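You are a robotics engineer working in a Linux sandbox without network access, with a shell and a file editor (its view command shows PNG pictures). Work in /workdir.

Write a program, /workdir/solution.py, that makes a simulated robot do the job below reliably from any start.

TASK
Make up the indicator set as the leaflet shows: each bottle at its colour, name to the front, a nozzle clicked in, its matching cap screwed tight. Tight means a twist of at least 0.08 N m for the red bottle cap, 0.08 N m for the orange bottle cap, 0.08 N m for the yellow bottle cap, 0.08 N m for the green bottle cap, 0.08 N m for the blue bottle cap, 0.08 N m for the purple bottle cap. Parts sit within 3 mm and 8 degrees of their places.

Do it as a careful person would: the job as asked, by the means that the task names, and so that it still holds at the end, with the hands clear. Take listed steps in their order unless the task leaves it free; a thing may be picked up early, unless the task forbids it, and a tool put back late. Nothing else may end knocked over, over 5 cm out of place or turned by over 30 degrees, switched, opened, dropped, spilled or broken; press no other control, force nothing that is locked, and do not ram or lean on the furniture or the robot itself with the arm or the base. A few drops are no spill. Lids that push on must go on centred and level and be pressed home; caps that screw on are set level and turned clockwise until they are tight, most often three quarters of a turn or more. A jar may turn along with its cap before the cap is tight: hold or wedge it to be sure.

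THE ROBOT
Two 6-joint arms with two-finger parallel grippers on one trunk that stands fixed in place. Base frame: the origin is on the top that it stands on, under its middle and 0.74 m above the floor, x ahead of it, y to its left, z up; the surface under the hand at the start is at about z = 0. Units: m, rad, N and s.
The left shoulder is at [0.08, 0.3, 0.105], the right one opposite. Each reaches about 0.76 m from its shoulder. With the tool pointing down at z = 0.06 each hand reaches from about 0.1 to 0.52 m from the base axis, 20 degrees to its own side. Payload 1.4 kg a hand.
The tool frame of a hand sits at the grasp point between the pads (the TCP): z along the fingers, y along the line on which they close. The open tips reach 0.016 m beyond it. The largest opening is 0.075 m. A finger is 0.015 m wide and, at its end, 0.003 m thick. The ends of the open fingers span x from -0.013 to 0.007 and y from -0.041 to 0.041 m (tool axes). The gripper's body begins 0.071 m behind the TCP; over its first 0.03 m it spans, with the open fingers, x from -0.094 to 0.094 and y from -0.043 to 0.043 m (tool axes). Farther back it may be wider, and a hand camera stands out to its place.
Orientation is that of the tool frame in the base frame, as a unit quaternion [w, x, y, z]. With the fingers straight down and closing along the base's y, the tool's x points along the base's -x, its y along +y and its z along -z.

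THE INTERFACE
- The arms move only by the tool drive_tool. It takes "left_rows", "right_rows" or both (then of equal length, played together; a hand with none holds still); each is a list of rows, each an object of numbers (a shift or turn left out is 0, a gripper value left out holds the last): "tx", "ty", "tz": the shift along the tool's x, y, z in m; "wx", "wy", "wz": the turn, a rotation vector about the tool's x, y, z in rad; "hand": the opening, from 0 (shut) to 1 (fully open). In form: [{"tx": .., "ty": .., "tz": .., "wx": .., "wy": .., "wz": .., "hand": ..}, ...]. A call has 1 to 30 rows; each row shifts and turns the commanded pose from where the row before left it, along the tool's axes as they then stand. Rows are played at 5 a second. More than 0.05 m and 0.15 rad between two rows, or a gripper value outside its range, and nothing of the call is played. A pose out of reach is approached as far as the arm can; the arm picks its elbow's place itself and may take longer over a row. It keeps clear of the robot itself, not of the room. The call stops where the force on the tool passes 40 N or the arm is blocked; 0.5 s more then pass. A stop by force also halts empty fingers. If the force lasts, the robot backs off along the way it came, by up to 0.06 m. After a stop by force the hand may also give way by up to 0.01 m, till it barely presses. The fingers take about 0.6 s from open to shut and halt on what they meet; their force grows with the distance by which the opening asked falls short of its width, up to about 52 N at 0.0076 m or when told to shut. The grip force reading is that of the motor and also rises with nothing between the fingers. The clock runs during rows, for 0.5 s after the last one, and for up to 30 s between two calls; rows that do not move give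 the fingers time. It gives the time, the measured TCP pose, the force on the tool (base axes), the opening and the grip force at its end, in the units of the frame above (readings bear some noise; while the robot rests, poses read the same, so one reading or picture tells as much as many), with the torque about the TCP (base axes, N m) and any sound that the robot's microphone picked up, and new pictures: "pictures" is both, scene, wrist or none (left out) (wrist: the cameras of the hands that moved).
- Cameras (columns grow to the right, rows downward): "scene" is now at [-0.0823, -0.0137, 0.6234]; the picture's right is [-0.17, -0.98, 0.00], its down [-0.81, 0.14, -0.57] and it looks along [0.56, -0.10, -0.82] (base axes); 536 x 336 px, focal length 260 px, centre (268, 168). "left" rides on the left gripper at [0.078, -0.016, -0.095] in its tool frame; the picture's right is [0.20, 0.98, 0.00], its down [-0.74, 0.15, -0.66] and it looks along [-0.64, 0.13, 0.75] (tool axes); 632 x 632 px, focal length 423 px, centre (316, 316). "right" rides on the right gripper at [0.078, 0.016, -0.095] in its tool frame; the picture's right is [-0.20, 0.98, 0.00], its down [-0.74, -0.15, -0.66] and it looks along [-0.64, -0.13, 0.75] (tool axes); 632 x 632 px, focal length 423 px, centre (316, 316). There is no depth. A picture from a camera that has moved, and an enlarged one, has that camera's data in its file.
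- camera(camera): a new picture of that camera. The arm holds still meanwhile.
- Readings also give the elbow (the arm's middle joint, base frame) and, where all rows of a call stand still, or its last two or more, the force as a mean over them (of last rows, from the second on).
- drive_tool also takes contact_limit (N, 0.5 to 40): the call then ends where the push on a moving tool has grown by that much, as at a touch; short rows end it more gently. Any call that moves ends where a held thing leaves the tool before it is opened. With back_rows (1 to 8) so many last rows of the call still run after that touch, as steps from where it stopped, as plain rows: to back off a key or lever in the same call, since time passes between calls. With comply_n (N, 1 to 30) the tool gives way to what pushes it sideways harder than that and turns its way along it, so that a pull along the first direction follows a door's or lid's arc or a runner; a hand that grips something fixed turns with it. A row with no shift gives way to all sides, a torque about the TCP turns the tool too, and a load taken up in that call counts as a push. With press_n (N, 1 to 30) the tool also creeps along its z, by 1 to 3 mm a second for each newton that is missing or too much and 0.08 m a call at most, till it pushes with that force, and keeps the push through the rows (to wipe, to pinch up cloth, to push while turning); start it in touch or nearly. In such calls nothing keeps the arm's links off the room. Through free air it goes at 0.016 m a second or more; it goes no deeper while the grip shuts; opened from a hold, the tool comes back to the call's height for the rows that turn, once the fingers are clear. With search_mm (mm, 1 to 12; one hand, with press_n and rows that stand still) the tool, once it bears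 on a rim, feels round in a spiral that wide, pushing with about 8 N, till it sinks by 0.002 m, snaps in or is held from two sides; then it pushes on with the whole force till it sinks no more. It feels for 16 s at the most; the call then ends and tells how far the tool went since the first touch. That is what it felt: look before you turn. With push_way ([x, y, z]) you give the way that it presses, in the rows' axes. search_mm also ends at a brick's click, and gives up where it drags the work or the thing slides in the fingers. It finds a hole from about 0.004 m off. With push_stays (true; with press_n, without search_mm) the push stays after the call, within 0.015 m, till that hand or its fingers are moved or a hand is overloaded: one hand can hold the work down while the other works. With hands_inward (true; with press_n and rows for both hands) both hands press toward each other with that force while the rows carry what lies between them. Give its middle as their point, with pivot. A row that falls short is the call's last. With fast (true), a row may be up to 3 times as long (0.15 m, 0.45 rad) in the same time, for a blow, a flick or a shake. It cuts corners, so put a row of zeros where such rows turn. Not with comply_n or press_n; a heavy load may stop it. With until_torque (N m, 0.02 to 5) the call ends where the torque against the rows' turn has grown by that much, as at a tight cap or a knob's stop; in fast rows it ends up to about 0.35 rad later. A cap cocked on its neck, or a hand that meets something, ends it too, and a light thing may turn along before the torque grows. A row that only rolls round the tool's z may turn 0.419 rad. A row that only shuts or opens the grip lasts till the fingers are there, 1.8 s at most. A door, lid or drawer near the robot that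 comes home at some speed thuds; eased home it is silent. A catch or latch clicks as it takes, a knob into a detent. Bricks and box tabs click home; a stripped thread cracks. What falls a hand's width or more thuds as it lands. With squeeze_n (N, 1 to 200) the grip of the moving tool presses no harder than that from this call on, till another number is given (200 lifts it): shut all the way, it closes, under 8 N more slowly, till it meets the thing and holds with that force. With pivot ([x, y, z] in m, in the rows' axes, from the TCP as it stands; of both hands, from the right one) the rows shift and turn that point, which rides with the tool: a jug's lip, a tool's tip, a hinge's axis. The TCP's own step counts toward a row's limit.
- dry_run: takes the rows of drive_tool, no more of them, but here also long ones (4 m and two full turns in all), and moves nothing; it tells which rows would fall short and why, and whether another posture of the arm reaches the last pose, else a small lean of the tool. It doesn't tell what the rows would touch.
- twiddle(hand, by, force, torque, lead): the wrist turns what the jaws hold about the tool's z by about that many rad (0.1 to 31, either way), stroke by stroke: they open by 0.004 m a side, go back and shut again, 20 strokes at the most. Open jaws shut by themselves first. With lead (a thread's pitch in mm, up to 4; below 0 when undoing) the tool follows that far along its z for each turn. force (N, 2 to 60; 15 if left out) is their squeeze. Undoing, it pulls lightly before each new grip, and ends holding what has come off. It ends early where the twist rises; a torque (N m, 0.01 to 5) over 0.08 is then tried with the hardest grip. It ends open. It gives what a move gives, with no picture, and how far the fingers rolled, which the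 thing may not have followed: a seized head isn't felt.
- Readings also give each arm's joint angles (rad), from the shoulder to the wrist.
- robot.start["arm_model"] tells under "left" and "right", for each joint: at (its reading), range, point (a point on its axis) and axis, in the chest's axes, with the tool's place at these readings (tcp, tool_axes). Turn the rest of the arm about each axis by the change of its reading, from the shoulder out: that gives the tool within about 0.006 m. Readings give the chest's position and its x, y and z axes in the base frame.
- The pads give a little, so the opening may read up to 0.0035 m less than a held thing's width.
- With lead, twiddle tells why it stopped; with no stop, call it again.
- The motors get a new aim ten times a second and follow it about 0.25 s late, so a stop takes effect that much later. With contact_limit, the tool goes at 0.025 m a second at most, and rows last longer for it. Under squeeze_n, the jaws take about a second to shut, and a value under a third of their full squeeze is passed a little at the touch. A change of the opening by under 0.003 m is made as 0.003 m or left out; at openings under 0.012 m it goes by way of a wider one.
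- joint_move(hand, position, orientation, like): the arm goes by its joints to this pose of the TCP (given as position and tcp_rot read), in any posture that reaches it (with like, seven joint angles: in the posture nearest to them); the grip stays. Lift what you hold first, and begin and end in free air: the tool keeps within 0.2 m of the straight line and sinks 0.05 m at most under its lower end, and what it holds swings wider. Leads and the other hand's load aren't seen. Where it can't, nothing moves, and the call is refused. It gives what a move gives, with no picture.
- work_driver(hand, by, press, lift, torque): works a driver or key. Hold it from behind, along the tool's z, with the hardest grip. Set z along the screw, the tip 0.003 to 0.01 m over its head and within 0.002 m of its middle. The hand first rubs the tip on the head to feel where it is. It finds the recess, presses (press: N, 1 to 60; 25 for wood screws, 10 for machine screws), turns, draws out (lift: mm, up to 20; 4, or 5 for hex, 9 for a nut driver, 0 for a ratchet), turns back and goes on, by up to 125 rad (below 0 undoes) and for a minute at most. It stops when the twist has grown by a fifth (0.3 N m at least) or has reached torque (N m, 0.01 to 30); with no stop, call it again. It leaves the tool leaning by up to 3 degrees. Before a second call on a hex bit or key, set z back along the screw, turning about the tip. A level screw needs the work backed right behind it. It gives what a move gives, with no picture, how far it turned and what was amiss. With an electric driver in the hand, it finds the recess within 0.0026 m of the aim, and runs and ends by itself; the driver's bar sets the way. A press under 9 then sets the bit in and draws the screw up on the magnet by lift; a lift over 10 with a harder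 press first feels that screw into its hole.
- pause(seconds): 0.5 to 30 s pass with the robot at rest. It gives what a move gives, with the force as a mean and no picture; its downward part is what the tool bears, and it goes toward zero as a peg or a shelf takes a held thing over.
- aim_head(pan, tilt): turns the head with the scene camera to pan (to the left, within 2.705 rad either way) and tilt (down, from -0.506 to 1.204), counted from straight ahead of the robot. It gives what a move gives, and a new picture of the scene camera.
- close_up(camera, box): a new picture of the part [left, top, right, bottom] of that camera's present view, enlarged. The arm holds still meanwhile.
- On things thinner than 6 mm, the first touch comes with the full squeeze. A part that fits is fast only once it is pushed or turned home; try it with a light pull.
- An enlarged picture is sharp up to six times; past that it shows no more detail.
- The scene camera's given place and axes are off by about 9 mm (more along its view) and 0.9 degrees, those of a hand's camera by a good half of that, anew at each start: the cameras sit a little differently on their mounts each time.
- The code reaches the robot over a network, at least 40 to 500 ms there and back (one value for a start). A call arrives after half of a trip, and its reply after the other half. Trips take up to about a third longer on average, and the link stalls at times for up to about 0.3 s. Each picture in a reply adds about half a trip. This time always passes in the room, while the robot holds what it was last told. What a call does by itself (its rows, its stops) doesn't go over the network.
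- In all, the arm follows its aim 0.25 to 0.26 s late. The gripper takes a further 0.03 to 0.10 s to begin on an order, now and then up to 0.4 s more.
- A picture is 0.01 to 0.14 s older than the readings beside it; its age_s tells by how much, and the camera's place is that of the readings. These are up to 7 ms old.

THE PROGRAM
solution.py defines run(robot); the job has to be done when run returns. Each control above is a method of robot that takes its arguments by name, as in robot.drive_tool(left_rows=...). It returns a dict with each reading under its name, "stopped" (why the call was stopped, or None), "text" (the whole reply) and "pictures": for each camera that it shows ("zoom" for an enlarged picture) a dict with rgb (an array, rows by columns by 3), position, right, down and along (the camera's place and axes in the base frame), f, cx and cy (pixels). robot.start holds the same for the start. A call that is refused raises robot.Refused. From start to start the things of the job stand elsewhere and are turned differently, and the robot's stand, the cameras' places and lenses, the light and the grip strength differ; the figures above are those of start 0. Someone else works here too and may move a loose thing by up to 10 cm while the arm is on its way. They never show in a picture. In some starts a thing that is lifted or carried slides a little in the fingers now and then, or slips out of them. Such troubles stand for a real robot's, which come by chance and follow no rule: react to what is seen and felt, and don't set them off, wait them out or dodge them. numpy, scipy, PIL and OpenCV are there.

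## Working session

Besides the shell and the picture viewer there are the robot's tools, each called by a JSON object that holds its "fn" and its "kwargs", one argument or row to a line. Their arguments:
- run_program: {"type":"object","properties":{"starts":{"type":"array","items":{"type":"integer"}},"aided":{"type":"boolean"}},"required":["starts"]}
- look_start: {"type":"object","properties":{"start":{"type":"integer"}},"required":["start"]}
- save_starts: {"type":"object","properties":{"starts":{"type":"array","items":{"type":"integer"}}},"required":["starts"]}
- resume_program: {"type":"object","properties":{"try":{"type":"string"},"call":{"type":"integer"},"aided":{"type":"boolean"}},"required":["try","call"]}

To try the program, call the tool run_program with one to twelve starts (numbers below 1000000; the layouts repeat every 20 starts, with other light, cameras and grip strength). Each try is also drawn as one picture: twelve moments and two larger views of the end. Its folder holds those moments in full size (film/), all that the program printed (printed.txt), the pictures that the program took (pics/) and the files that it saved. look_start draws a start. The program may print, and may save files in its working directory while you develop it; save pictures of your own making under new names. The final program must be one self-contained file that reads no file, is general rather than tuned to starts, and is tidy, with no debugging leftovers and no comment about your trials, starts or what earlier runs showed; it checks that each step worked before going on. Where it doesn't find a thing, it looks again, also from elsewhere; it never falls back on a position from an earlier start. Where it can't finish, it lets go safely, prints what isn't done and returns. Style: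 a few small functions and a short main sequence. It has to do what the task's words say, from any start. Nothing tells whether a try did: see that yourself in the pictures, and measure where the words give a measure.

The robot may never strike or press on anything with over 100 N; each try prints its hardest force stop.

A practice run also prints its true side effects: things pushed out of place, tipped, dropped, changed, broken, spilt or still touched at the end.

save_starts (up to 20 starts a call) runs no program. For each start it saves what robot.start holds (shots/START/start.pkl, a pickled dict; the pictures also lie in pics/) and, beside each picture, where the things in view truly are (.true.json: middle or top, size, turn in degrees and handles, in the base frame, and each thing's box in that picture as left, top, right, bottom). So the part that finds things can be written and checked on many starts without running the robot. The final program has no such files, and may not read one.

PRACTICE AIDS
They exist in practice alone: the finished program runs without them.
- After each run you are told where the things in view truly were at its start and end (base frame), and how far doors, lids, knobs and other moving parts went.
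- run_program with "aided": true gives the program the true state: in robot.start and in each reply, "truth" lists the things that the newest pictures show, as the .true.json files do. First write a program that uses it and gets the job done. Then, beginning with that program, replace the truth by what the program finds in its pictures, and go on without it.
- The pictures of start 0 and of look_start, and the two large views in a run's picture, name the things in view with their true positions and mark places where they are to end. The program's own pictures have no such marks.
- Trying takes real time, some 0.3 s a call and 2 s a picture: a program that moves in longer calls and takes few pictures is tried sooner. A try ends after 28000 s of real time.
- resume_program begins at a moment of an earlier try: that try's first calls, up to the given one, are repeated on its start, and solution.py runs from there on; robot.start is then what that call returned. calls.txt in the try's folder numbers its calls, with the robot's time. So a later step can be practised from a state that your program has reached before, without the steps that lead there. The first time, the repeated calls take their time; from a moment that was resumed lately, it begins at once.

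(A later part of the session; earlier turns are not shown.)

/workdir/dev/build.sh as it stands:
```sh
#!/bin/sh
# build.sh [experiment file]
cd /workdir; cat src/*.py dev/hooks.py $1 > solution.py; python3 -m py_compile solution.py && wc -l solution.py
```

```bash
cd /workdir && cat src/h_carry.py src/i_steps.py src/z_main.py
```

```text
# ---------------------------------------------------------------- picking and carrying

# The point of the pads (tool frame) that meets a part, and the part's height there.
PAD = {"bottle": (-0.004, 0, 0.006), "nozzle": (0, 0, 0.013), "cap": (0, 0, 0.009)}
GRIP_HEIGHT = {"bottle": 0.043, "nozzle": 0.0128, "cap": 0.013}
SQUEEZE = {"bottle": 25, "nozzle": 35, "cap": 30}
SPARE = 0.016  # how much wider than a part the fingers open
UP = shift(z=0.06)
SLANTS = np.unique(np.outer([-1, 1], [0, 10, 20, 30, 40, 50, 55, 60, 75, 90, 110])) * DEG


def grips(kind, slants=SLANTS):
    """Tool poses in a part's frame, slanted about the line on which the fingers close."""
    slanted = shift(z=GRIP_HEIGHT[kind]) @ turn(1, slants) @ DOWN @ shift(*-np.array(PAD[kind]))
    return (turn(2, np.arange(4 if kind == "bottle" else 1) * np.pi / 2)[:, None] @ slanted).reshape(-1, 4, 4)


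def best_tools(arm, part, poses, choices, margin=0.0025):
    """For each pose of a part and each grip, the least effort and its tool pose; round parts may be spun."""
    spins = turn(2, np.arange(1 if part.kind == "bottle" else 24) * 15 * DEG)
    tools = poses[:, None, None] @ (spins @ choices[:, None])
    opening, obstacles = WIDTH[part.kind] + SPARE, arm.bench.obstacles(arm, part)
    costs = arm.effort(tools, opening, obstacles, margin)
    fine = np.isfinite(costs)
    costs[fine] += 0.5 * arm.effort(UP @ tools[fine], opening, obstacles, 3 * margin)
    if is_sunk(poses[0]):  # a camera on the robot's side of the rack sees the most
        costs += 0.2 * (1 + tools[..., :3, 0] @ arm.bench.rack.pose[:3, 0])
    best = costs.argmin(-1)[..., None]
    return np.take_along_axis(costs, best, -1)[..., 0], np.take_along_axis(tools, best[..., None, None], 2)[:, :, 0]


def free_spots(bench, part, goal, laid, count=16):
    """Poses on clear stretches of the table, on a part's way to its goal, in which it can be stood or laid."""
    points = np.array([(x, y, 0.01, MM) for x in np.arange(0.1, 0.47, 0.03) for y in np.arange(-0.45, 0.46, 0.03)])
    gaps = clearance(points[:, None], bench.obstacles(None, part), 0.09, table=False)
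    detour = sum(np.linalg.norm(points[:, :2] - at(T)[:2], axis=1) for T in (part.pose, goal))
    cost, poses = np.where(gaps > 0.045, detour - 3 * gaps, np.inf), []
    turns = turn(2, np.arange(0, 360, 30) * DEG)
    attitudes = list(turns if part.kind == "bottle" else turns[:1])
    if laid:  # let go with a lean, a part rocks back onto its foot
        attitudes += list(turns @ lying(part.kind, 0, 0, 0)) + list(shift(z=0.002) @ turns @ turn(1, 15 * DEG))
    for _ in range(count):
        if np.isfinite(cost.min()):
            x, y = points[cost.argmin(), :2]
            cost[np.linalg.norm(points[:, :2] - [x, y], axis=1) < 0.055] = np.inf
            poses += list(shift(x, y) @ attitudes)
    return np.array(poses)


@dataclass
class Plan:
    cost: float
    arm: Arm
    tool: np.ndarray  # where to grip
    spot: np.ndarray = None  # where to put the part down for another grip, if it cannot go straight to its goal


def plan_carry(bench, part, goal, detours=True):
    """The easiest way to get a part to its goal."""
    choices = grips(part.kind)
    starts = [best_tools(arm, part, part.pose[None], choices) for arm in bench.arms]
    ends = [best_tools(arm, part, goal[None], choices)[0] for arm in bench.arms]
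    plans = [Plan((costs + end).min(), arm, tools[0, (costs + end).argmin()])
             for arm, (costs, tools), end in zip(bench.arms, starts, ends)]
    if detours and min(plan.cost for plan in plans) > 3:
        spots = free_spots(bench, part, goal, not standing(part.pose))
        stops = [best_tools(arm, part, spots, choices)[0] for arm in bench.arms]
        onward = np.min([(stop + end).min(1) for stop, end in zip(stops, ends)], 0)
        for arm, (costs, tools), stop in zip(bench.arms, starts, stops):
            total = costs + stop + onward[:, None]
            i, k = np.unravel_index(total.argmin(), total.shape)
            plans.append(Plan(total.min() + 1, arm, tools[0, k], spots[i]))
    return min(plans, key=lambda plan: plan.cost)


def holds(arm, kind):
    return -0.004 < arm.opening - WIDTH[kind] < 0.003


def aim(bench, arm, part, tool, opening):
    """Go above a loose part and look at it afresh. Gives the tool pose that grips it as it now lies."""
    grip = inv(part.pose) @ tool
    arm.travel(arm.joints_for(UP @ tool), opening)
    if part not in bench.observe(arm.look()):
        part.lose()
        raise Failure(f"the {part} is not where it was")
    change, tool = untwist(inv(tool) @ part.pose @ grip), part.pose @ grip
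    if np.linalg.norm(change[:3]) > 0.015 or np.linalg.norm(change[3:]) > 20 * DEG \
            or np.isinf(arm.effort(tool[None], opening, bench.obstacles(arm, part), 0)[0]):
        raise Failure(f"the {part} lies otherwise than it seemed")
    return tool


def close_in(arm, part, tool):
    """Go down from above until the open fingers are round a part, and shut them."""
    arm.settle(UP @ tool, 0.003)
    if arm.slide(tool, 0.025, contact_limit=8)["stopped"] and arm.tool[2, 3] > tool[2, 3] + 0.005:
        raise Failure(f"the fingers have met something on their way to the {part}")
    arm.settle(tool, 0.001)
    arm.rest(opening=0, squeeze_n=SQUEEZE[part.kind])


def release(arm):
    """Open the fingers and draw them straight up."""
    arm.load = None
    arm.rest(opening=arm.opening + SPARE)
    arm.slide(UP @ arm.tool, 0.08)


def pick(bench, arm, part, tool):
    """Grip a loose part and lift it."""
    tool = aim(bench, arm, part, tool, WIDTH[part.kind] + SPARE)
    close_in(arm, part, tool)
    if not holds(arm, part.kind):
        part.lose()
        raise Failure(f"the grip on the {part} has missed")
    arm.load, arm.hold = part, shift(*at(inv(tool) @ arm.tool) * -np.array([1, 0, 1])) @ inv(tool) @ part.pose
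    arm.slide(UP @ tool, 0.06)


def ways_out(bench, part, count=8):
    """Shifts over the table after which a part is easier to grip, each with its half way, and their costs."""
    bearing, length = np.reshape(np.meshgrid(np.arange(0, 360, 15) * DEG, [0.03, 0.06, 0.09]), (2, -1))
    ways = np.array([shift(k * length * np.cos(bearing), k * length * np.sin(bearing), MM) for k in (0.2, 0.6, 1)])
    balls = balls_at(np.concatenate([np.eye(4)[None], *ways]) @ part.pose, np.array(PART_BALLS[part.kind]) * MM)
    gaps = clearance(balls, bench.obstacles(None, part), 0.06, table=False)
    now, gaps = gaps[0], gaps[1:].reshape(3, -1)
    efforts = [best_tools(arm, part, ways[-1] @ part.pose, grips(part.kind))[0].min(1) for arm in bench.arms]
    costs = np.minimum(np.min(efforts, 0), 5) - 30 * gaps[-1] + 5 * length + 300 * np.maximum(now - gaps, 0).max(0)
    best = np.argsort(costs)[:count]
    return ways[1:, best], costs[best]


def draw_clear(bench, part):
    """Pinch a part that lies too near to something else, any way round, and draw it into the open."""
    corners, bearings, offers = np.vstack(part.bodies()), np.arange(0, 360, 15) * DEG, []
    ways, worth = ways_out(bench, part)
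    heights = np.array([0, max(corners[:, 2].max() - 0.007 - part.middle()[2], 0)])
    for arm, frame in itertools.product(bench.arms, shift(*part.middle()) @ turn(2, bearings)):
        across = apply(inv(frame), corners)[:, 1]
        opening, obstacles = np.ptp(across) + SPARE / 2, bench.obstacles(arm, part)
        pinches = frame @ shift(0, across.min() + np.ptp(across) / 2, heights)
        tools = (pinches[:, None] @ turn(1, SLANTS[7:-7]) @ DOWN @ shift(*-np.array(PAD[part.kind]))).reshape(-1, 4, 4)
        costs = arm.effort(np.array([tools, UP @ tools]), opening, obstacles, MM).sum(0) + 2 * worth[:, None]
        if np.isfinite(costs.min()):
            costs += arm.effort(ways[:, :, None] @ tools, opening, obstacles, MM).mean(0)
        way, tool = np.unravel_index(costs.argmin(), costs.shape)
        offers.append((costs.min() if opening < OPEN else np.inf, arm, tools[tool], opening, ways[-1, way]))
    cost, arm, tool, opening, way = min(offers, key=lambda offer: offer[0])
    if np.isinf(cost):
        raise NoWay(f"the {part} cannot be gripped where it is")
    close_in(arm, part, aim(bench, arm, part, tool, opening))
    arm.slide(way @ arm.tool, 0.025, contact_limit=8)
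    release(arm)
    part.pose = way @ part.pose
    part.lose()


def measure_hold(arm, view):
    """Find how the part sits in the fingers; it may have slid or swung."""
    part, tool = arm.load, arm.tool
    pieces = shape("nozzle", "shaded") if part.kind == "nozzle" else part.pieces()
    pads = tool @ shift(*PAD[part.kind])
    best = Fit(None, -1, 0)
    for slides, swings in [([0], [0]), (np.arange(0, 13, 3), np.arange(-24, 25, 6))]:
        poses = [shift(z=-slide * MM) @ pads @ turn(1, swing * DEG) @ inv(pads) @ part.pose
                 for slide in slides for swing in swings]
        T, _ = search(pieces, poses, view, 0, 0.002)
        found = fit(pieces, T, [view], spread_in(pads, T, [1.5, 0.5, 1.5], [1, 4, 1]), 3 * MM)
        if found.score > best.score + 0.15:
            best = found
        if best.score > 0.75:
            break
    if best.score > 0.6:
        part.pose, arm.hold = best.pose, inv(tool) @ best.pose


def bring(arm, goal):
    """Carry the part to above its goal. Gives the view from there, and the goal, spun to suit the arm."""
    part = arm.load
    costs, tools = best_tools(arm, part, goal[None], inv(arm.hold)[None], MM)
    if np.isinf(costs[0, 0]):
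        raise NoWay(f"the {part} cannot be taken to its place as it is held")
    goal = tools[0, 0] @ arm.hold
    arm.travel(arm.joints_for(UP @ tools[0, 0]))
    view = arm.look()
    measure_hold(arm, view)
    return view, goal


def lower(arm, goal, height, tolerance):
    """Line the held part up this high over its goal, and lower it until it touches."""
    T = goal @ inv(arm.hold)
    arm.settle(shift(z=arm.tool[2, 3] - T[2, 3]) @ T, 0.003)
    if not arm.slide(shift(z=height + MM) @ T, 0.025, contact_limit=5)["stopped"]:
        arm.settle(shift(z=height) @ T, tolerance)
        arm.slide(shift(z=-0.006) @ T, 0.015, contact_limit=5)


def put_down(bench, arm, spot):
    part = arm.load
    view, spot = bring(arm, spot)
    bench.observe(view)
    lower(arm, spot, 0.008, 0.003)
    release(arm)
    part.pose, part.sharpness = shift(*(at(part.pose) - at(spot)) * [1, 1, 0]) @ spot, 0
    if abs(np.sin(2 * lean(spot))) > 0.1:
        part.lose()


def recover(bench):
    """After a step that has failed: get the hands clear, and put down what they hold."""
    for arm, attempt in itertools.product(bench.arms, range(4)):
        with suppress(Failure):
            if arm.shut and not arm.load:
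                arm.rest(opening=arm.opening + SPARE)
            if arm.tool[2, 3] < CRUISE + 0.04:
                arm.slide(shift(z=CRUISE + 0.05 - arm.tool[2, 3]) @ arm.tool, 0.06)
            if arm.load:
                part, tilt = arm.load, (0, 0, 0.3, -0.3)[attempt]
                spots = shift(z=abs(tilt) * 0.02) @ free_spots(bench, part, part.pose, True, 30) @ turn(1, tilt)
                costs, _ = best_tools(arm, part, spots, inv(arm.hold)[None])
                put_down(bench, arm, spots[(costs[:, 0] + 4 * apart(spots, arm.tool) + 2 * lean(spots)).argmin()])


def read_name(bench, bottle):
    """Look round a bottle until it is known which face bears its name."""
    for _ in range(5):
        if bottle.pose is None or bottle.faces[0] > 0.3 or (bottle.faces[1:] < -0.3).all():
            return
        normals = -(bottle.pose @ turn(2, np.flatnonzero(bottle.faces > -0.3) * np.pi / 2))[:, :3, 0]
        bench.observe(look_at(bench, bottle.middle(), lambda eyes: 3 * ramp(eyes @ normals.T, 0.2, 0.45).sum(1)))


def fetch(bench, part, goal):
    """Get a part into a hand that can take it to its goal, by way of the table if need be. Gives that arm."""
    for _ in range(5):
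        survey(bench, ("block", part.kind))
        if part.kind == "bottle":
            read_name(bench, part)
        if part.pose is None:
            raise Failure(f"the {part} is not to be found")
        plan = plan_carry(bench, part, goal)
        if np.isinf(plan.cost):
            draw_clear(bench, part)
            continue
        pick(bench, plan.arm, part, plan.tool)
        if plan.spot is None:
            return plan.arm
        put_down(bench, plan.arm, plan.spot)
    raise Failure(f"the {part} cannot be got to its place")


# ---------------------------------------------------------------- the leaflet's steps

# How far above its final place a part meets the rim that it has to enter, and how far it may rest above that place.
ENTRY = {"bottle": RACK_TOP - SOCKET_FLOOR, "nozzle": STEM, "cap": 0.012}
SLACK = {"bottle": 0.005, "nozzle": 0.005, "cap": 0.009}
SEATING_FORCE = {"bottle": 8, "nozzle": 25, "cap": 5}
TWIST, TURN_STEP = 0.2, 7.5 * DEG  # N m on a cap, well over what makes it tight; its turn from row to row


def rise_of(bench, part, view):
    """How far above its place the view shows a part: infinite if it is askew or not there, None if hidden."""
    view, pieces = bench.view_of(part, part.pose, view), part.pieces(True)
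    T, _ = search(pieces, shift(z=np.arange(0, 11, 2) * MM) @ part.pose, view, 0, 2 * MM)
    found = fit(pieces, T, [view], spread([0.8, 0.8, 3], [3, 3, 3]), 3 * MM)
    if found.shown > 0.4:
        return (at(found.pose) - at(part.pose))[2] if found.score > 0.45 and lean(found.pose) < 8 * DEG else np.inf


def set_in(bench, part, goal):
    """Fetch a part and set it into or onto its place, feeling for the way in where it meets a rim."""
    arm, kind = fetch(bench, part, goal), part.kind
    for _ in range(3):
        _, goal = bring(arm, goal)
        if not holds(arm, kind):
            raise Failure(f"the {part} has slid in the fingers")
        clicks = bench.clicks
        lower(arm, goal, ENTRY[kind] + 0.005, 0.0009)
        touched = part.pose[2, 3]
        if bench.clicks == clicks and (kind == "nozzle" or touched > goal[2, 3] + SLACK[kind]):
            arm.rest(2, search_mm=4, **arm.pressing(SEATING_FORCE[kind]))
        if bench.clicks > clicks or part.pose[2, 3] < max(goal[2, 3] + SLACK[kind], touched - 0.004):
            release(arm)
            part.pose, part.placed, part.done = goal, True, kind == "bottle" or bench.clicks > clicks
            if rise_of(bench, part, arm.look()) == np.inf:
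                part.lose()
                raise Failure(f"the {part} has not stayed in its place")
            return
        arm.slide(UP @ goal @ inv(arm.hold), 0.04)
    raise Failure(f"the {part} does not go into its place")


def take_hold(arm, part, tool):
    """Grip a part at its place in the set."""
    arm.travel(arm.joints_for(UP @ tool), WIDTH[part.kind] + SPARE)
    arm.look()
    close_in(arm, part, tool)
    if not holds(arm, part.kind):
        part.lose()
        raise Failure(f"the {part} is not in its place")


def rack_bottle(bench, i):
    set_in(bench, bench.bottles[i], bench.place("bottle", i))


def share_out_nozzles(bench):
    """Give each open bottle a nozzle, so that lying ones go where a slanted hand can put them in."""
    def cost(nozzle, goal):
        if nozzle.pose is None:
            return 20
        if standing(nozzle.pose):
            return min(plan_carry(bench, nozzle, goal, False).cost, 6)
        slanted = grips("nozzle", np.array([-60, -55, -50, 50, 55, 60]) * DEG)
        return min(8, *(best_tools(arm, nozzle, goal[None], slanted)[0].min() for arm in bench.arms))

    wanted = [i for i, nozzle in enumerate(bench.nozzles) if not nozzle.placed]
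    loose = [bench.nozzles[i] for i in wanted]
    costs = [[cost(nozzle, bench.place("nozzle", i)) - 0.1 * i * nozzle.tries for nozzle in loose] for i in wanted]
    for i, k in zip(wanted, linear_sum_assignment(costs)[1]):
        bench.nozzles[i] = loose[k]


def fit_nozzle(bench, i):
    nozzles, goal = bench.nozzles, bench.place("nozzle", i)
    if not nozzles[i].placed:
        survey(bench, ("block", "nozzle"))
        share_out_nozzles(bench)
        set_in(bench, nozzles[i], goal)
    nozzle = nozzles[i]
    if not nozzle.done:
        offers = [(arm, *best_tools(arm, nozzle, goal[None], grips("nozzle", np.zeros(1)))) for arm in bench.arms]
        arm, _, tools = min(offers, key=lambda offer: offer[1][0, 0])
        take_hold(arm, nozzle, shift(z=0.003) @ tools[0, 0])
        clicks = bench.clicks
        arm.rest(2, search_mm=3, **arm.pressing(30))
        release(arm)
        rise = rise_of(bench, nozzle, arm.look())
        nozzle.done = bench.clicks > clicks or (rise is not None and rise < 0.0015)
        if not nozzle.done:
            raise Failure("the nozzle has not clicked in")


def longest_stroke(bench, cap):
    """The arm that can turn a cap the farthest in one grip, and the tool poses of that clockwise stroke."""
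    offers = []
    for arm, grip in itertools.product(bench.arms, grips("cap", np.array([0, -10, 10, -20, 20]) * DEG)):
        tools = shift(z=2 * MM) @ cap.pose @ turn(2, -np.arange(96) * TURN_STEP) @ grip
        costs = arm.effort(tools, WIDTH["cap"] + SPARE, bench.obstacles(arm, cap), 0.003)
        costs += arm.effort(UP @ tools, WIDTH["cap"] + SPARE, bench.obstacles(arm, cap), 0.008)
        costs[joint_room(arm.joints_for(tools)) < 0.1] = np.inf
        for run in np.ma.clump_unmasked(np.ma.masked_invalid(costs)):
            gain = len(tools[run][:31]) - 4 * costs[run].mean() - 3 * apart(arm.tool, cap.pose)
            offers.append((gain, arm, tools[run][:31]))
    _, arm, tools = max(offers, key=lambda offer: offer[0], default=(0, None, []))
    if len(tools) < 8:
        raise NoWay(f"there is no room to turn the {cap}")
    return arm, tools


def stroke(arm, tools):
    """Turn the gripped cap along the tool poses until it resists. Gives the turn, and whether it did resist."""
    level = shift(z=arm.tool[2, 3] - tools[0, 2, 3])
    reply = arm.drive([arm.reading_for(level @ T) for T in tools[1:]], until_torque=TWIST, **arm.pressing(3))
    reached = np.linalg.norm(tools[:, :3, :3] - arm.tool[:3, :3], axis=(1, 2)).argmin()
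    return reached, "torque" in (reply["stopped"] or "")


def screw_cap(bench, i):
    cap = bench.caps[i]
    if not cap.placed:
        set_in(bench, cap, bench.place("cap", i))
    arm, tools = longest_stroke(bench, cap)
    take_hold(arm, cap, tools[0])
    turned, resisted = 0, False
    while turned < 5 * np.pi * 2:
        reached, resists = stroke(arm, tools)
        turned += max(reached, 1) * TURN_STEP
        if resisted and resists and reached <= 3:
            break
        resisted = resists
        arm.rest(opening=WIDTH["cap"] + SPARE)
        arm.drive([arm.reading_for(T) for T in tools[reached::-1][:30]])
        arm.settle(tools[0], 0.001)
        arm.rest(opening=0, squeeze_n=SQUEEZE["cap"])
    release(arm)
    rise = rise_of(bench, cap, arm.look())
    cap.done = resists and rise != np.inf and (turned > 3 * np.pi or (rise or 0) < 0.003)
    if not cap.done:
        raise Failure(f"the {cap} has not screwed down")


def check_set(bench):
    """Look the rack over from the head. What is missing there, or faces the wrong way, is to be done again."""
    view = zoom_on(bench, apply(bench.rack.pose, box([-50, 30], [-190, 190], [0, 120])))
    rack = bench.rack.pose
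    found = fit(bench.rack.pieces(), rack, [bench.view_of(bench.rack, rack, view)], spread_in(view.pose, rack, 3, 0.3))
    view.pose = rack @ inv(found.pose) @ view.pose
    for stack in zip(bench.bottles, bench.nozzles, bench.caps):
        bottle, *upper = placed = [part for part in stack if part.placed] or [None]
        if bottle and rise_of(bench, placed[-1], view) == np.inf:
            placed[-1].lose()
        elif bottle and not upper and read_faces(bench.view_of(bottle, bottle.pose, view), bottle.pose)[0] < -0.5:
            bottle.placed = bottle.done = False
            bottle.faces = np.array([0, 0, 0, -1.0])
            bottle.pose = bottle.pose @ turn(2, np.pi / 2)


def work_through(bench, step, parts, bases):
    """Do a step at each colour whose base is ready, trying again where it fails."""
    for _ in range(5):
        wanted = [i for i in range(6) if bases[i].done and not parts[i].done]
        if not wanted:
            return
        for i in wanted:
            try:
                step(bench, i)
            except Failure as failure:
                print(f"Trouble at {COLOURS[i]}: {failure}.")
                parts[i].tries += 1
                for arm in bench.arms:
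                    arm.shunned += [arm.q] * bool(arm.tool[2, 3] < 0.17)
                recover(bench)
        with suppress(Failure):
            check_set(bench)


def finish(bench):
    """Get the hands clear and tell what is not done."""
    recover(bench)
    for arm in bench.arms:
        with suppress(Failure):
            arm.park()
    undone = [f"{colour} {part.kind}" for parts in (bench.bottles, bench.nozzles, bench.caps)
              for colour, part in zip(COLOURS, parts) if not part.done]
    print("Not done: " + ", ".join(undone) + "." if undone else "The indicator set is made up.")


def run(robot):
    bench = Bench(robot)
    try:
        get_ready(bench)
        for _ in range(2):
            work_through(bench, rack_bottle, bench.bottles, [bench.rack] * 6)
            work_through(bench, fit_nozzle, bench.nozzles, bench.bottles)
            work_through(bench, screw_cap, bench.caps, bench.nozzles)
    except Failure as failure:
        print(f"Cannot go on: {failure}.")
    finish(bench)
```

```bash
cd /workdir && cat dev/hooks.py dev/fake.py dev/ed.py dev/lg.sh dev/tx.py; ls dev
```

```text
# ================= development hooks (not in the final program)
import pickle as _pk, time as _tm, traceback as _tb, functools as _ft, re as _re, os as _os
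np.set_printoptions(precision=4, suppress=True, linewidth=200)
_S = dict(n=0, clock=0, replies=[], f=None, t0=_tm.time(), depth=0, bench=None)
def L(*a):
    if _S['f'] is None: _S['f'] = open(_os.environ.get('LOGTO', 'log.txt'), 'w')
    print(f"[{_S['n']:4d} {_S['clock']:6.1f} {_tm.time()-_S['t0']:5.0f}]", ' ' * _S['depth'], *a, file=_S['f'], flush=True)
def P(T):
    if T is None: return None
    return f"({T[0,3]*1e3:.1f},{T[1,3]*1e3:.1f},{T[2,3]*1e3:.1f} h{heading(T[:3,0 if lean(T)<0.8 or lean(T)>1.9 else 2])/DEG:.0f} l{lean(T)/DEG:.1f})"
def D(A, B):
    "B relative to A, world axes"
    return f"[{' '.join(f'{v:.1f}' for v in (at(B)-at(A))*1e3)} | {' '.join(f'{v:.1f}' for v in untwist(B@inv(A))[3:]/DEG)}]"
_call = Bench.call
def _logged_call(self, control, **a):
    _S['bench'] = self; _S['n'] += 1
    r = _call(self, control, **a)
    _S['clock'] = r.get('clock', _S['clock'])
    _S['replies'].append((_S['n'], control, {k: v for k, v in a.items() if 'rows' not in k}, {**r, 'pictures': {c: {k: v for k, v in p.items() if k != 'rgb'} for c, p in r.get('pictures', {}).items()}}))
    side = next((s for s in SIDE if s + '_rows' in a or a.get('hand') == s), None)
    opts = {k: v for k, v in a.items() if 'rows' not in k and k != 'push_way'}
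    if side and (opts.keys() - {'pictures'} or r['stopped'] or 'sound' in r['text']):
        arm = self.arms[side == 'right']
        L('call', control, side, opts, 'tool', P(arm.tool), 'w%.1f' % (arm.opening * 1e3), 'F', r[side + '_ft_force'], 'g', r[side + '_grip_force'], 'stop:', (r['stopped'] or '')[:75],
          {k: v for k, v in r.items() if not k.startswith(('left', 'right', 'chest', 'head', 'stopped')) and k not in ('text', 'pictures', 'truth', 'clock', 'stopped')})
    return r
Bench.call = _logged_call
def _wrap(owner, name, before=None, after=None, nest=False):
    g = globals(); f = getattr(owner, name) if owner else g.get(name)
    if f is None: return
    @_ft.wraps(f)
    def w(*a, **k):
        b = before(*a, **k) if before else None
        _S['depth'] += nest
        try: r = f(*a, **k)
        except Failure as e:
            if nest: L('FAIL', name, e)
            raise
        finally: _S['depth'] -= nest
        if after: after(r, b, *a, **k)
        return r
    if owner: setattr(owner, name, w)
    else: g[name] = w
_wrap(Arm, 'calibrate', lambda s, T, c: s.tool, lambda r, b, s, T, c: L('calib', s.side, len(s.sightings), 'jump', D(b, T), 'resid', D(inv(s.correction) @ T, T), 'sd', (np.sqrt(np.diag(c)) / [MM, MM, MM, DEG, DEG, DEG]).round(2)))
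_wrap(Arm, 'settle', lambda s, T, t: (_S['n'], s.tool), lambda r, b, s, T, t: L('settle', _S['n'] - b[0], D(T, b[1]), '->', D(T, s.tool)))
_wrap(Arm, 'travel', lambda s, q, o=None: (_S['n'], _tm.process_time()), lambda r, b, s, q, o=None: L('travel', s.side, _S['n'] - b[0], (q / DEG).round(), D(forward(s.side, q), s.reading), 'cpu %.1f' % (_tm.process_time() - b[1])))
_wrap(Bench, 'observe', lambda s, v: ({t: t.pose for t in s.loose()}, _tm.process_time()), lambda r, b, s, v: L('observe', 'cpu %.1f' % (_tm.process_time() - b[1]), '; '.join(f"{t} {'NEW ' + P(t.pose) if b[0][t] is None else '%.1f' % (apart(b[0][t], t.pose) * 1e3)}" for t in r), 'LOST', [str(t) for t in b[0] if t.pose is None and b[0][t] is not None]))
_wrap(None, 'plan_carry', lambda *a, **k: _tm.process_time(), lambda r, b, bench, part, goal, detours=True: detours and L('plan', part, P(part.pose), part.faces.round(1), r.arm.side, 'cost %.2f' % r.cost, P(r.tool), 'spot', P(r.spot), 'cpu %.1f' % (_tm.process_time() - b)))
_wrap(None, 'measure_hold', lambda arm, v: arm.load.pose, lambda r, b, arm, v: L('hold', (untwist(inv(arm.tool) @ arm.load.pose @ inv(b) @ arm.tool) / [MM, MM, MM, DEG, DEG, DEG]).round(1), 'foot', D(b, arm.load.pose), 'score %.2f shown %.2f' % (_S['fit'].score, _S['fit'].shown)))
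_wrap(None, 'fit_mount', None, lambda r, b, side, *a: L('mount', side, D(nominal_mount(side), r.pose), round(r.score, 2)))
for _n in ('get_ready', 'rack_bottle', 'fit_nozzle', 'screw_cap', 'pick', 'put_down', 'survey', 'bring', 'release', 'lower', 'read_name', 'draw_clear', 'recover', 'check_set', 'take_hold', 'set_in'):
    _wrap(None, _n, (lambda n: lambda *a, **k: L(n, *[str(x) for x in a if isinstance(x, (int, Thing))]) if n not in ('survey', 'read_name') else None)(_n), None, True)
_wrap(None, 'stroke', None, lambda r, b, arm, tools: L('stroke', len(tools), r, D(tools[r[0]], arm.tool)))
_fit = fit
def fit(*a, **k):
    _S['fit'] = r = _fit(*a, **k); return r
_wrap(None, 'rise_of', None, lambda r, b, bench, part, v: L('rise', part, r and round(r * 1e3, 1), D(part.pose, _S['fit'].pose), 'score %.2f shown %.2f' % (_S['fit'].score, _S['fit'].shown)))
_S['views'] = []
def _keep(view, bench, arm):
    things = [bench.rack, bench.leaflet, bench.block] + bench.parts
    _S['views'].append(dict(n=_S['n'], cam=arm.side if arm else 'zoom' if _S['n'] else 'scene', pose=view.pose, f=view.f, centre=view.centre, open=np.packbits(view.open > 0.5), shape=view.open.shape,
                            tool=arm and arm.tool, opening=arm and arm.opening, load=arm and arm.load and things.index(arm.load), things=[dict(t.__dict__) for t in things]))
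_wrap(Arm, 'look', None, lambda v, b, s, *a, **k: _keep(v, s.bench, s))
_wrap(Bench, 'head_view', None, lambda v, b, s, p: _keep(v, s, None))
def snapshot(bench, name):
    if _os.environ.get('LOGTO'): return
    things = [bench.rack, bench.leaflet, bench.block] + bench.bottles + bench.caps + bench.nozzles
    _pk.dump(dict(things=[t.__dict__ for t in things], head=bench.head_correction, scene=bench.overview, n=_S['n'],
                  arms=[{**{k: v for k, v in a.__dict__.items() if k != 'bench'}, 'load': a.load and things.index(a.load)} for a in bench.arms]), open(f'snap_{name}.pkl', 'wb'))
    L('SNAP', name)
def restore(robot, path):
    s = _pk.load(open(path, 'rb')); robot.start.setdefault('pictures', {})['scene'] = s['scene']; bench = Bench(robot)
    things = [bench.rack, bench.leaflet, bench.block] + bench.parts
    for t, d in zip(things, s['things']): t.__dict__.update(d)
    for a, d in zip(bench.arms, s['arms']):
        a.__dict__.update(d); a.load = a.load and things[a.load]; a.take_readings(robot.start)
    bench.head_correction = s['head']; _S['n'] = s['n']
    return bench
for _n in ('get_ready', 'rack_bottle', 'fit_nozzle', 'screw_cap'):
    _wrap(None, _n, None, (lambda n: lambda r, b, bench, *a: snapshot(bench, f"{n}{''.join(str(x) for x in a if isinstance(x, int))}"))(_n))
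_run = run
def run(robot):
    _S['start'] = {**robot.start, 'pictures': {c: {k: v for k, v in p.items() if k != 'rgb'} for c, p in robot.start.get('pictures', {}).items()}}
    try: globals().get('experiment', _run)(robot)
    except Exception: L(_tb.format_exc()); print(_tb.format_exc()[-200:])
    finally:
        _pk.dump((_S['start'], _S['replies']), open('replies.pkl', 'wb')); _pk.dump(_S['views'], open('views.pkl', 'wb')); L('END')
        print('calls', _S['n'], 'clock', _S['clock'], 'real', round(_tm.time() - _S['t0']), 'cpu', round(_tm.process_time()))
"""Kinematic stand-in with oracle perception, to exercise planning on the saved layouts."""
import sys,os,glob,pickle,json,time
os.environ['LOGTO']='/tmp/fake.txt'; os.chdir('/tmp')
for _f in sorted(glob.glob('/workdir/src/*.py'))+['/workdir/dev/hooks.py']: exec(compile(open(_f).read(),_f,'exec'))
LAY=pickle.load(open('/workdir/dev/layouts.pkl','rb'))
class Fake:
    class Refused(Exception): pass
    def __init__(s,n):
        s.start=pickle.load(open(f'/workdir/shots/{n}/start.pkl','rb')); s.T={}; s.w={h:0.075 for h in SIDE}; s.t=0; s.width=0.032; s.calls=0; s.pics=0; s.turned=0
        for h in SIDE:
            T=shift(*s.start[h+'_position']); T[:3,:3]=Rotation.from_quat(np.roll(s.start[h+'_tcp_rot'],-1)).as_matrix(); s.T[h]=T
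    def reply(s):
        r=dict(stopped=None,text='',clock=s.t,pictures={})
        for h in SIDE: r.update({h+'_position':at(s.T[h]).tolist(),h+'_tcp_rot':np.roll(Rotation.from_matrix(s.T[h][:3,:3]).as_quat(),1).tolist(),h+'_gripper_width':s.w[h],h+'_ft_force':[0,0,0],h+'_grip_force':0})
        return r
    def drive_tool(s,**k):
        s.calls+=1; s.t+=0.8; stop=None
        for h in SIDE:
            rows=k.get(h+'_rows',[]); assert len(rows)<=30
            for r in rows:
                d=np.array([r.get(a,0) for a in ('tx','ty','tz','wx','wy','wz')]); assert np.linalg.norm(d[:3])<=0.05 and np.linalg.norm(d[3:])<=0.15,d
                if 'until_torque' in k:
                    s.turned+=np.linalg.norm(d[3:])
                    if s.turned>12.6: stop='torque'; break
                s.T[h]=s.T[h]@twist(d); s.t+=0.2; assert joint_room(inverse(h,s.T[h]))>-0.001,('limit',inverse(h,s.T[h]))
                if 'hand' in r: s.w[h]=r['hand']*0.075 if r['hand']>0 else s.width
        return {**s.reply(),'stopped':stop,**({'heard':'snap'} if k.get('press_n',0)>20 else {})}
def setup(n,rng):
    fk=Fake(n); b=Bench(fk); th=LAY[n]
    blk=[t for t in th if t['name']=='nozzle block']; sv=pickle.load(open(f'/workdir/dev/lay_{n}.pkl','rb')); off=shift(*sv['off'])
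    b.rack.pose,b.leaflet.pose=(off@t['pose'] for t in sv['things'][:2])
    b.block.pose=shift(*blk[0]['centre'][:2])@turn(2,(blk[0]['yaw']+90)*DEG) if blk else off@sv['things'][2]['pose']
    nz=[]; th=[{**t,'centre':[0.1639,-0.237,0.02]} if n==10 and t['name']=='yellow bottle cap' else t for t in th]
    for t in th:
        x,y,_=t['centre']; c=t['name'].split()[0]
        if 'dropper bottle' in t['name']: p=b.bottles[COLOURS.index(c)]; p.pose=shift(x,y)@turn(2,(t['yaw']+90)*DEG); p.faces[0]=1
        elif 'cap' in t['name']: b.caps[COLOURS.index(c)].pose=lying('cap',x,y,t['yaw']*DEG) if t['tilt']>45 else shift(x,y)
        elif 'dropper nozzle' in t['name'] and t['tilt']>45: nz.append(lying('nozzle',x,y,t['yaw']*DEG))
    H=b.holes()
    for T in nz: H.pop(0 if T[1,3]>b.block.pose[1,3] else -1)
    for p,T in zip(b.nozzles,sorted(nz+H,key=lambda T:-T[1,3])): p.pose=T
    for p in b.bottles+b.caps:
        while p.pose is None:
            x,y=rng.uniform(0.14,0.45),b.rack.pose[1,3]+rng.uniform(0.3,0.46)*(1 if p.kind=='bottle' else -1)
            if clearance(np.array([[[x,y,0.02,0.001]]]),b.obstacles(None),table=False)[0]>0.035: p.pose=shift(x,y); p.faces[0]=1
    return fk,b
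def _look(arm):
    arm.rest(); arm.bench.robot.pics+=1
    if len(arm.sightings)<8: arm.sightings.append(0)
Arm.look=_look; Bench.observe=lambda s,v:s.loose(); measure_hold=lambda arm,v:None; rise_of=lambda *a:0; check_set=lambda b:None
Thing.lose=lambda s:None
OUT=[]
_pick,_rel,_draw,_ls=pick,release,draw_clear,longest_stroke
def pick(b,arm,part,tool): OUT.append(f"{str(part)[0]}{arm.side[0].upper()}{180-lean(tool)/DEG:.0f}"); b.robot.width=WIDTH[part.kind]; _pick(b,arm,part,tool)
def release(arm):
    if arm.load: OUT[-1]+=f">{180-lean(arm.tool)/DEG:.0f}"+('' if is_sunk(arm.load.pose) else '+' if standing(arm.load.pose) else '-')
    arm.bench.robot.turned=0; _rel(arm)
def draw_clear(b,p): OUT.append('draw'); _draw(b,p)
def longest_stroke(b,c):
    arm,t=_ls(b,c); OUT[-1]+=f"/{arm.side[0].upper()}{len(t)}s{180-lean(t[0])/DEG:.0f}"; return arm,t
def ready(b):
    for arm in b.arms:
        arm.swing(np.minimum(arm.q+[0,-0.1,0,0.1,0,0],JOINT_HIGH-0.05)); arm.swing(PARKED)
    for arm in b.arms[::-1]: calibrate(b,arm)
if __name__=='__main__':
  for n in map(int,sys.argv[1:]):
    fk,b=setup(n,np.random.default_rng(n)); t0=time.time(); OUT.clear()
    L('=== start',n); ready(b); t1=fk.t
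    for step,parts,bases in ((rack_bottle,b.bottles,[b.rack]*6),(fit_nozzle,b.nozzles,b.bottles),(screw_cap,b.caps,b.nozzles)):
        OUT.append('|'); work_through(b,step,parts,bases)
    print(n,' '.join(OUT),'t',round(fk.t),'calls',fk.calls,'cpu',round(time.time()-t0),'UNDONE' if not all(p.done for p in b.parts) else '',flush=True)
def sub(p,a,b):
    p='/workdir/src/'+p; s=open(p).read(); assert s.count(a)==1,(p,a,s.count(a)); open(p,'w').write(s.replace(a,b))
def between(p,a,b,new):
    "replace from the start of a up to the start of b"
    p='/workdir/src/'+p; s=open(p).read(); assert s.count(a)==1,(p,a,s.count(a)); i=s.index(a); j=s.index(b,i+1) if b else len(s); open(p,'w').write(s[:i]+new+s[j:])
#!/bin/sh
# lg.sh run from to [keep]
f=$(ls -d /workdir/runs/$1* | head -1)/log.txt
awk -v a=$2 -v b=$3 '{n=substr($0,2,4)+0} /^\[/{p=(n>=a&&n<=b)} p' $f | grep -v -E "${4:-calib|travel|settle|observe| lower$| bring$| release$}" | sed -E 's/^\[ *([0-9]+) +([0-9.]+) +[0-9]+\] +/\1 /; s/stopped in row/row/; s/\((left|right) hand\): //; s/the force on the tool changed.*\{/TOUCH {/; s/drive_tool //; s/call //; s/the (left|right) tool went since the first touch/went/; s/, .stops so far.: [0-9]+//; s/stop:  \{\}//; s/contact_limit/cl/' | cut -c1-${W:-220}
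import pickle,sys,glob
st,rs=pickle.load(open(sorted(glob.glob('/workdir/runs/'+sys.argv[1]+'*'))[0]+'/replies.pkl','rb'))
for n,c,a,r in rs:
    if n in map(int,sys.argv[2:]): print(n,c,a); print('\n'.join(l for l in r['text'].split('\n') if not l.startswith(('chest','head','clock')) and 'ft_torque' not in l and 'elbow' not in l[:12] and 'mean force' not in l)); print()
ba0.py
build.sh
cal0.py
cal1.py
cal2.py
col0.py
det.py
det2.py
dims0.py
dims1.py
dims2.py
ed.py
exp1.py
exp10.py
exp11.py
exp12.py
exp2.py
exp3.py
exp4.py
exp5.py
exp6.py
exp7.py
exp8.py
exp9.py
exp_common.py
fake.py
fing0.py
fing1.py
hooks.py
kin.py
lay_0.pkl
lay_1.pkl
lay_10.pkl
lay_11.pkl
lay_12.pkl
lay_13.pkl
lay_14.pkl
lay_15.pkl
lay_16.pkl
lay_17.pkl
lay_18.pkl
lay_19.pkl
lay_2.pkl
lay_3.pkl
lay_4.pkl
lay_5.pkl
lay_6.pkl
lay_7.pkl
lay_8.pkl
lay_9.pkl
layouts.pkl
lg.sh
lib.py
mont.py
mot.py
offs.py
rackfit0.py
racks.pkl
replay.py
scene0.py
scene1.py
scene2.py
selfc.py
selfc2.py
selfc3.py
selfc4.py
selfc5.py
selfc6.py
top.py
tx.py
vis0.py
```

```bash
cd /workdir && sh dev/build.sh && (timeout 560 python3 dev/fake.py 0 1 2 3 4 5 6 7 8 9 > /tmp/f1.txt 2>&1 & timeout 560 python3 dev/fake.py 10 11 12 13 14 15 16 17 18 19 > /tmp/f2.txt 2>&1; wait); cat /tmp/f1.txt /tmp/f2.txt | cut -c1-420
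```

```text
1708 solution.py
0 | rL0>0+ oR10>10+ yL20>20+ gL0>0+ gR0>0+ bL40>40+ bR0>0+ pR10>10+ | nR10>10 nR0>0 nR0>0 nR0>0 nR0>0 nR10>10 | rR0>0/R24s10 oR0>0/R31s0 yR20>20/R31s0 gR0>0- gR35>55/R26s0 bR0>0/R21s10 pR30>60/R20s10 t 1017 calls 493 cpu 18 
1 | rL30>30+ oL0>0+ yL10>10+ gL10>10+ bL0>0+ bR0>0+ pL0>0+ pR0>0+ | nL10>10 nL10>10 nL10>10 nR10>10 nR10>10 nR20>20- nR35>55 | rR20>20/L25s10 oR10>10/L21s10 yR20>20/R22s10 gR0>0/R26s10 bR0>0/R31s0 pR0>0/R31s0 t 1025 calls 501 cpu 15 
2 | rL20>20+ oL0>0+ yL10>10+ gL10>10+ bL0>0+ bR0>0+ pL0>0+ pR0>0+ | nL10>10 nL10>10 nR10>10 draw nR0>0- nR30>60 nR0>0 nR0>0 | rR0>0- rR35>55/L25s10 oR10>10/L22s10 yR0>0/R23s10 gR0>0/R25s10 bR0>0/R31s0 pR0>0/R31s0 t 1065 calls 525 cpu 18 
3 | rL0>0+ oL0>0+ yL10>10+ gL20>20+ bL20>20+ bR0>0+ pR30>30+ | nR40>50 nR10>10 nR10>10 nR0>0 nR0>0 nR0>0 | rR10>10/L23s10 oR40>50/R23s20 yR0>0/R25s10 gR10>10/R31s0 bR40>50/R31s0 pR0>0/R31s0 t 991 calls 479 cpu 15 
4 | rL10>10+ oL0>0+ yL0>0+ gL10>10+ bL0>0+ bR0>0+ pL0>0+ pR0>0+ | nL15>15- nL35>55 nL10>10 nR10>10 nR10>10 nR0>0- nR30>60 nR0>0 | rR20>20/L25s10 oR10>10/L21s10 yR35>55/R23s10 gR0>0/R26s10 bR30>60/R31s0 pR0>0/R31s0 t 1051 calls 514 cpu 18 
5 | rL10>10+ oL0>0+ yL0>0+ gL10>10+ bL10>10+ pL0>0+ pR0>0+ | nL10>10 nL10>10 nL10>10 nR10>10 nR10>10 draw nR40>50 | rR30>30/L31s0 oR15>15- oR30>60/L25s10 yR10>10/L21s10 gR0>0/R23s10 bR0>0/R31s0 pR35>55/R31s0 t 1026 calls 496 cpu 18 
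6 | rL10>10+ oL0>0+ yL10>10+ gL10>10+ bL0>0+ bR0>0+ pL0>0+ pR0>0+ | nL0>0 nL10>10 nR10>10 nR0>0- nR35>55 nR0>0 nR0>0 | rR20>20/L25s10 oR10>10/L22s10 yR0>0/R23s10 gR0>0/R26s10 bR0>0/R31s0 pR35>55/R31s0 t 1024 calls 503 cpu 18 
7 | rL10>10+ oL0>0+ yL0>0+ gL10>10+ bL0>0+ bR0>0+ pL0>0+ pR0>0+ | nL40>50 nL10>10 nR10>10 nR0>0 nR0>0 nR0>0 | rR40>50/L25s10 oR10>10/L22s10 yR0>0/R23s10 gR10>10/R26s10 bR0>0/R31s0 pR0>0/R31s0 t 998 calls 488 cpu 13 
8 | rL20>20+ oL0>0+ yL0>0+ gL10>10+ bL0>0+ bR0>0+ pL0>0+ pR0>0+ | nR0>0- nL40>50 nL10>10 nR10>10 nR0>0 nR0>0 nR0>0 | rR20>20/L25s10 oR10>10/L22s10 yR0>0/R22s10 gR0>0/R26s10 bR0>0/R31s0 pR0>0/R31s0 t 1023 calls 503 cpu 13 
9 | rL10>10+ oL0>0+ yL10>10+ gL20>20+ bL0>0+ bR0>0+ pR10>10+ | nL10>10 nR10>10 nR10>10 nR10>10 nR10>10 nR10>10 | rR0>0- rR35>55/L23s10 oR0>0/R22s10 yR35>55/R25s10 gR0>0/R31s0 bR0>0- bR30>60/R31s0 pR0>0/R31s0 t 1017 calls 498 cpu 23 
10 | rL10>10+ oL0>0+ yL10>10+ gL20>20+ bL0>0+ bR0>0+ pL0>0+ pR0>0+ | nR0>0- nR30>60 draw nL0>0- nL35>55 nR0>0 nR0>0 nR0>0 nR10>10 | rR10>10/L25s10 oR10>10/R25s10 draw yR0>0/R31s0 gR40>50/R31s0 bR0>0- bR35>55/R24s0 pR0>0/R21s10 t 1102 calls 534 cpu 23 
11 | rL0>0+ oL0>0+ yL0>0+ gL0>0+ gL0>0+ bL10>10+ pL0>0+ pR0>0+ | nL0>0 nL10>10 nL10>10 nR10>10 nR0>0 nR0>0 | rR40>35+ rR5>20/L31s0 oR0>0- oR35>55/L31s0 yR0>0- yR35>55/L24s10 gR0>0/R25s10 bR0>0/R31s0 pR0>0/R31s0 t 1067 calls 517 cpu 17 
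12 | rL0>0+ oL0>0+ yL0>0+ gL10>10+ bL0>0+ bR0>0+ pL0>0+ pR0>0+ | nL10>10 nL10>10 nR10>10 nR0>0 nR0>0 nR0>0 | rR20>20/L31s0 oR10>10/L25s10 yR0>0/R25s10 gR0>0/R31s0 bR0>0/R31s0 pR0>0/R23s10 t 991 calls 479 cpu 11 
13 | rL0>0+ oL0>0+ yL10>10+ gL10>10+ bL0>0+ bR0>0+ pL0>0+ pR0>0+ | nL0>0- nL35>55 nL10>10 nR10>10 nR0>0 nR0>0 nR0>0 | rR20>20/L25s10 oR10>10/L22s10 yR35>55/R23s10 gR0>0- gR35>55/R26s10 bR0>0/R31s0 pR0>0/R31s0 t 1052 calls 514 cpu 16 
14 | rL10>10+ oL0>0+ yL0>0+ gL10>10+ bL0>0+ bR0>0+ pL0>0+ pR0>0+ | nR0>0- nR30>60 nL10>10 nR10>10 nR10>10 nR0>0 nR0>0 | rR20>20/L25s10 oR10>10/L22s10 yR0>0/R23s10 gR30>60/R25s10 bR0>0/R31s0 pR0>0/R31s0 t 1023 calls 507 cpu 17 
15 | rL10>10+ oL0>0+ yL0>0+ gL10>10+ bL20>20+ pL0>0+ pR0>0+ | nL0>0 nL10>10 nL30>60 nR10>10 nR10>10 nR0>0 | rR20>20- rR35>55/L31s0 oR20>20/L25s10 yR10>10/L21s10 gR0>0- gR35>55/R23s10 bR0>0/R26s10 pR0>0/R31s0 t 1015 calls 502 cpu 23 
Trouble at blue: the blue cap cannot be got to its place.
Trouble at purple: there is no room to turn the purple cap.
Trouble at blue: the blue cap cannot be got to its place.
Trouble at purple: there is no room to turn the purple cap.
Trouble at purple: there is no room to turn the purple cap.
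Trouble at purple: there is no room to turn the purple cap.
Trouble at purple: there is no room to turn the purple cap.
16 | rL10>10+ oL0>0+ yL0>0+ gL10>10+ gR0>0+ bL20>20+ bR0>0+ pR10>10+ | nL0>0 nR0>0 nR0>0 nR0>0 nR10>10 nR10>10 | rR10>10/L31s0 oR0>0/R31s0 yR0>0/R31s0 gR0>0- gR35>55/R25s0 draw draw draw draw draw pR10>10 draw draw draw draw draw draw draw bR40>50/R18s10 t 1085 calls 549 cpu 40 UNDONE
17 | rL0>0+ oL0>0+ yL10>10+ gL10>10+ bL0>0+ bR0>0+ pL0>0+ pR0>0+ | nL0>0- nL35>55 nR0>0 nR0>0 nR0>0 nR0>0 nR10>10 | rR40>36+ rR5>10/L25s10 oR0>0/R25s10 yR15>15- yR30>60/R31s0 gR0>0/R31s0 bR35>55/R26s0 pR0>0/R21s10 t 1073 calls 518 cpu 28 
18 | rL0>0+ oL0>0+ yL0>0+ gL0>0+ bL0>0+ pL10>10+ | nL0>0 nL0>0 nL0>0 nL10>10 nR10>10 nL40>50 | rR0>0+ rL0>0/L28s0 oR20>20/L31s0 yR40>35+ yR5>10/L31s0 gR0>0/L23s10 bR0>0/R26s10 pR0>0/R31s0 t 996 calls 479 cpu 17 
19 | rL0>0+ oL0>0+ yL0>0+ gL10>10+ bL0>0+ bR0>0+ pL0>0+ pR0>0+ | nL40>50 draw nR0>0- nR30>60 nR10>10 nR0>0 nR0>0 nR0>0 | rR20>20/L31s0 oR0>0- oR35>55/L25s10 yR40>35+ yR5>10/R25s10 gR0>0/R31s0 bR0>0/R31s0 pR0>0/R23s10 t 1089 calls 528 cpu 17 
```

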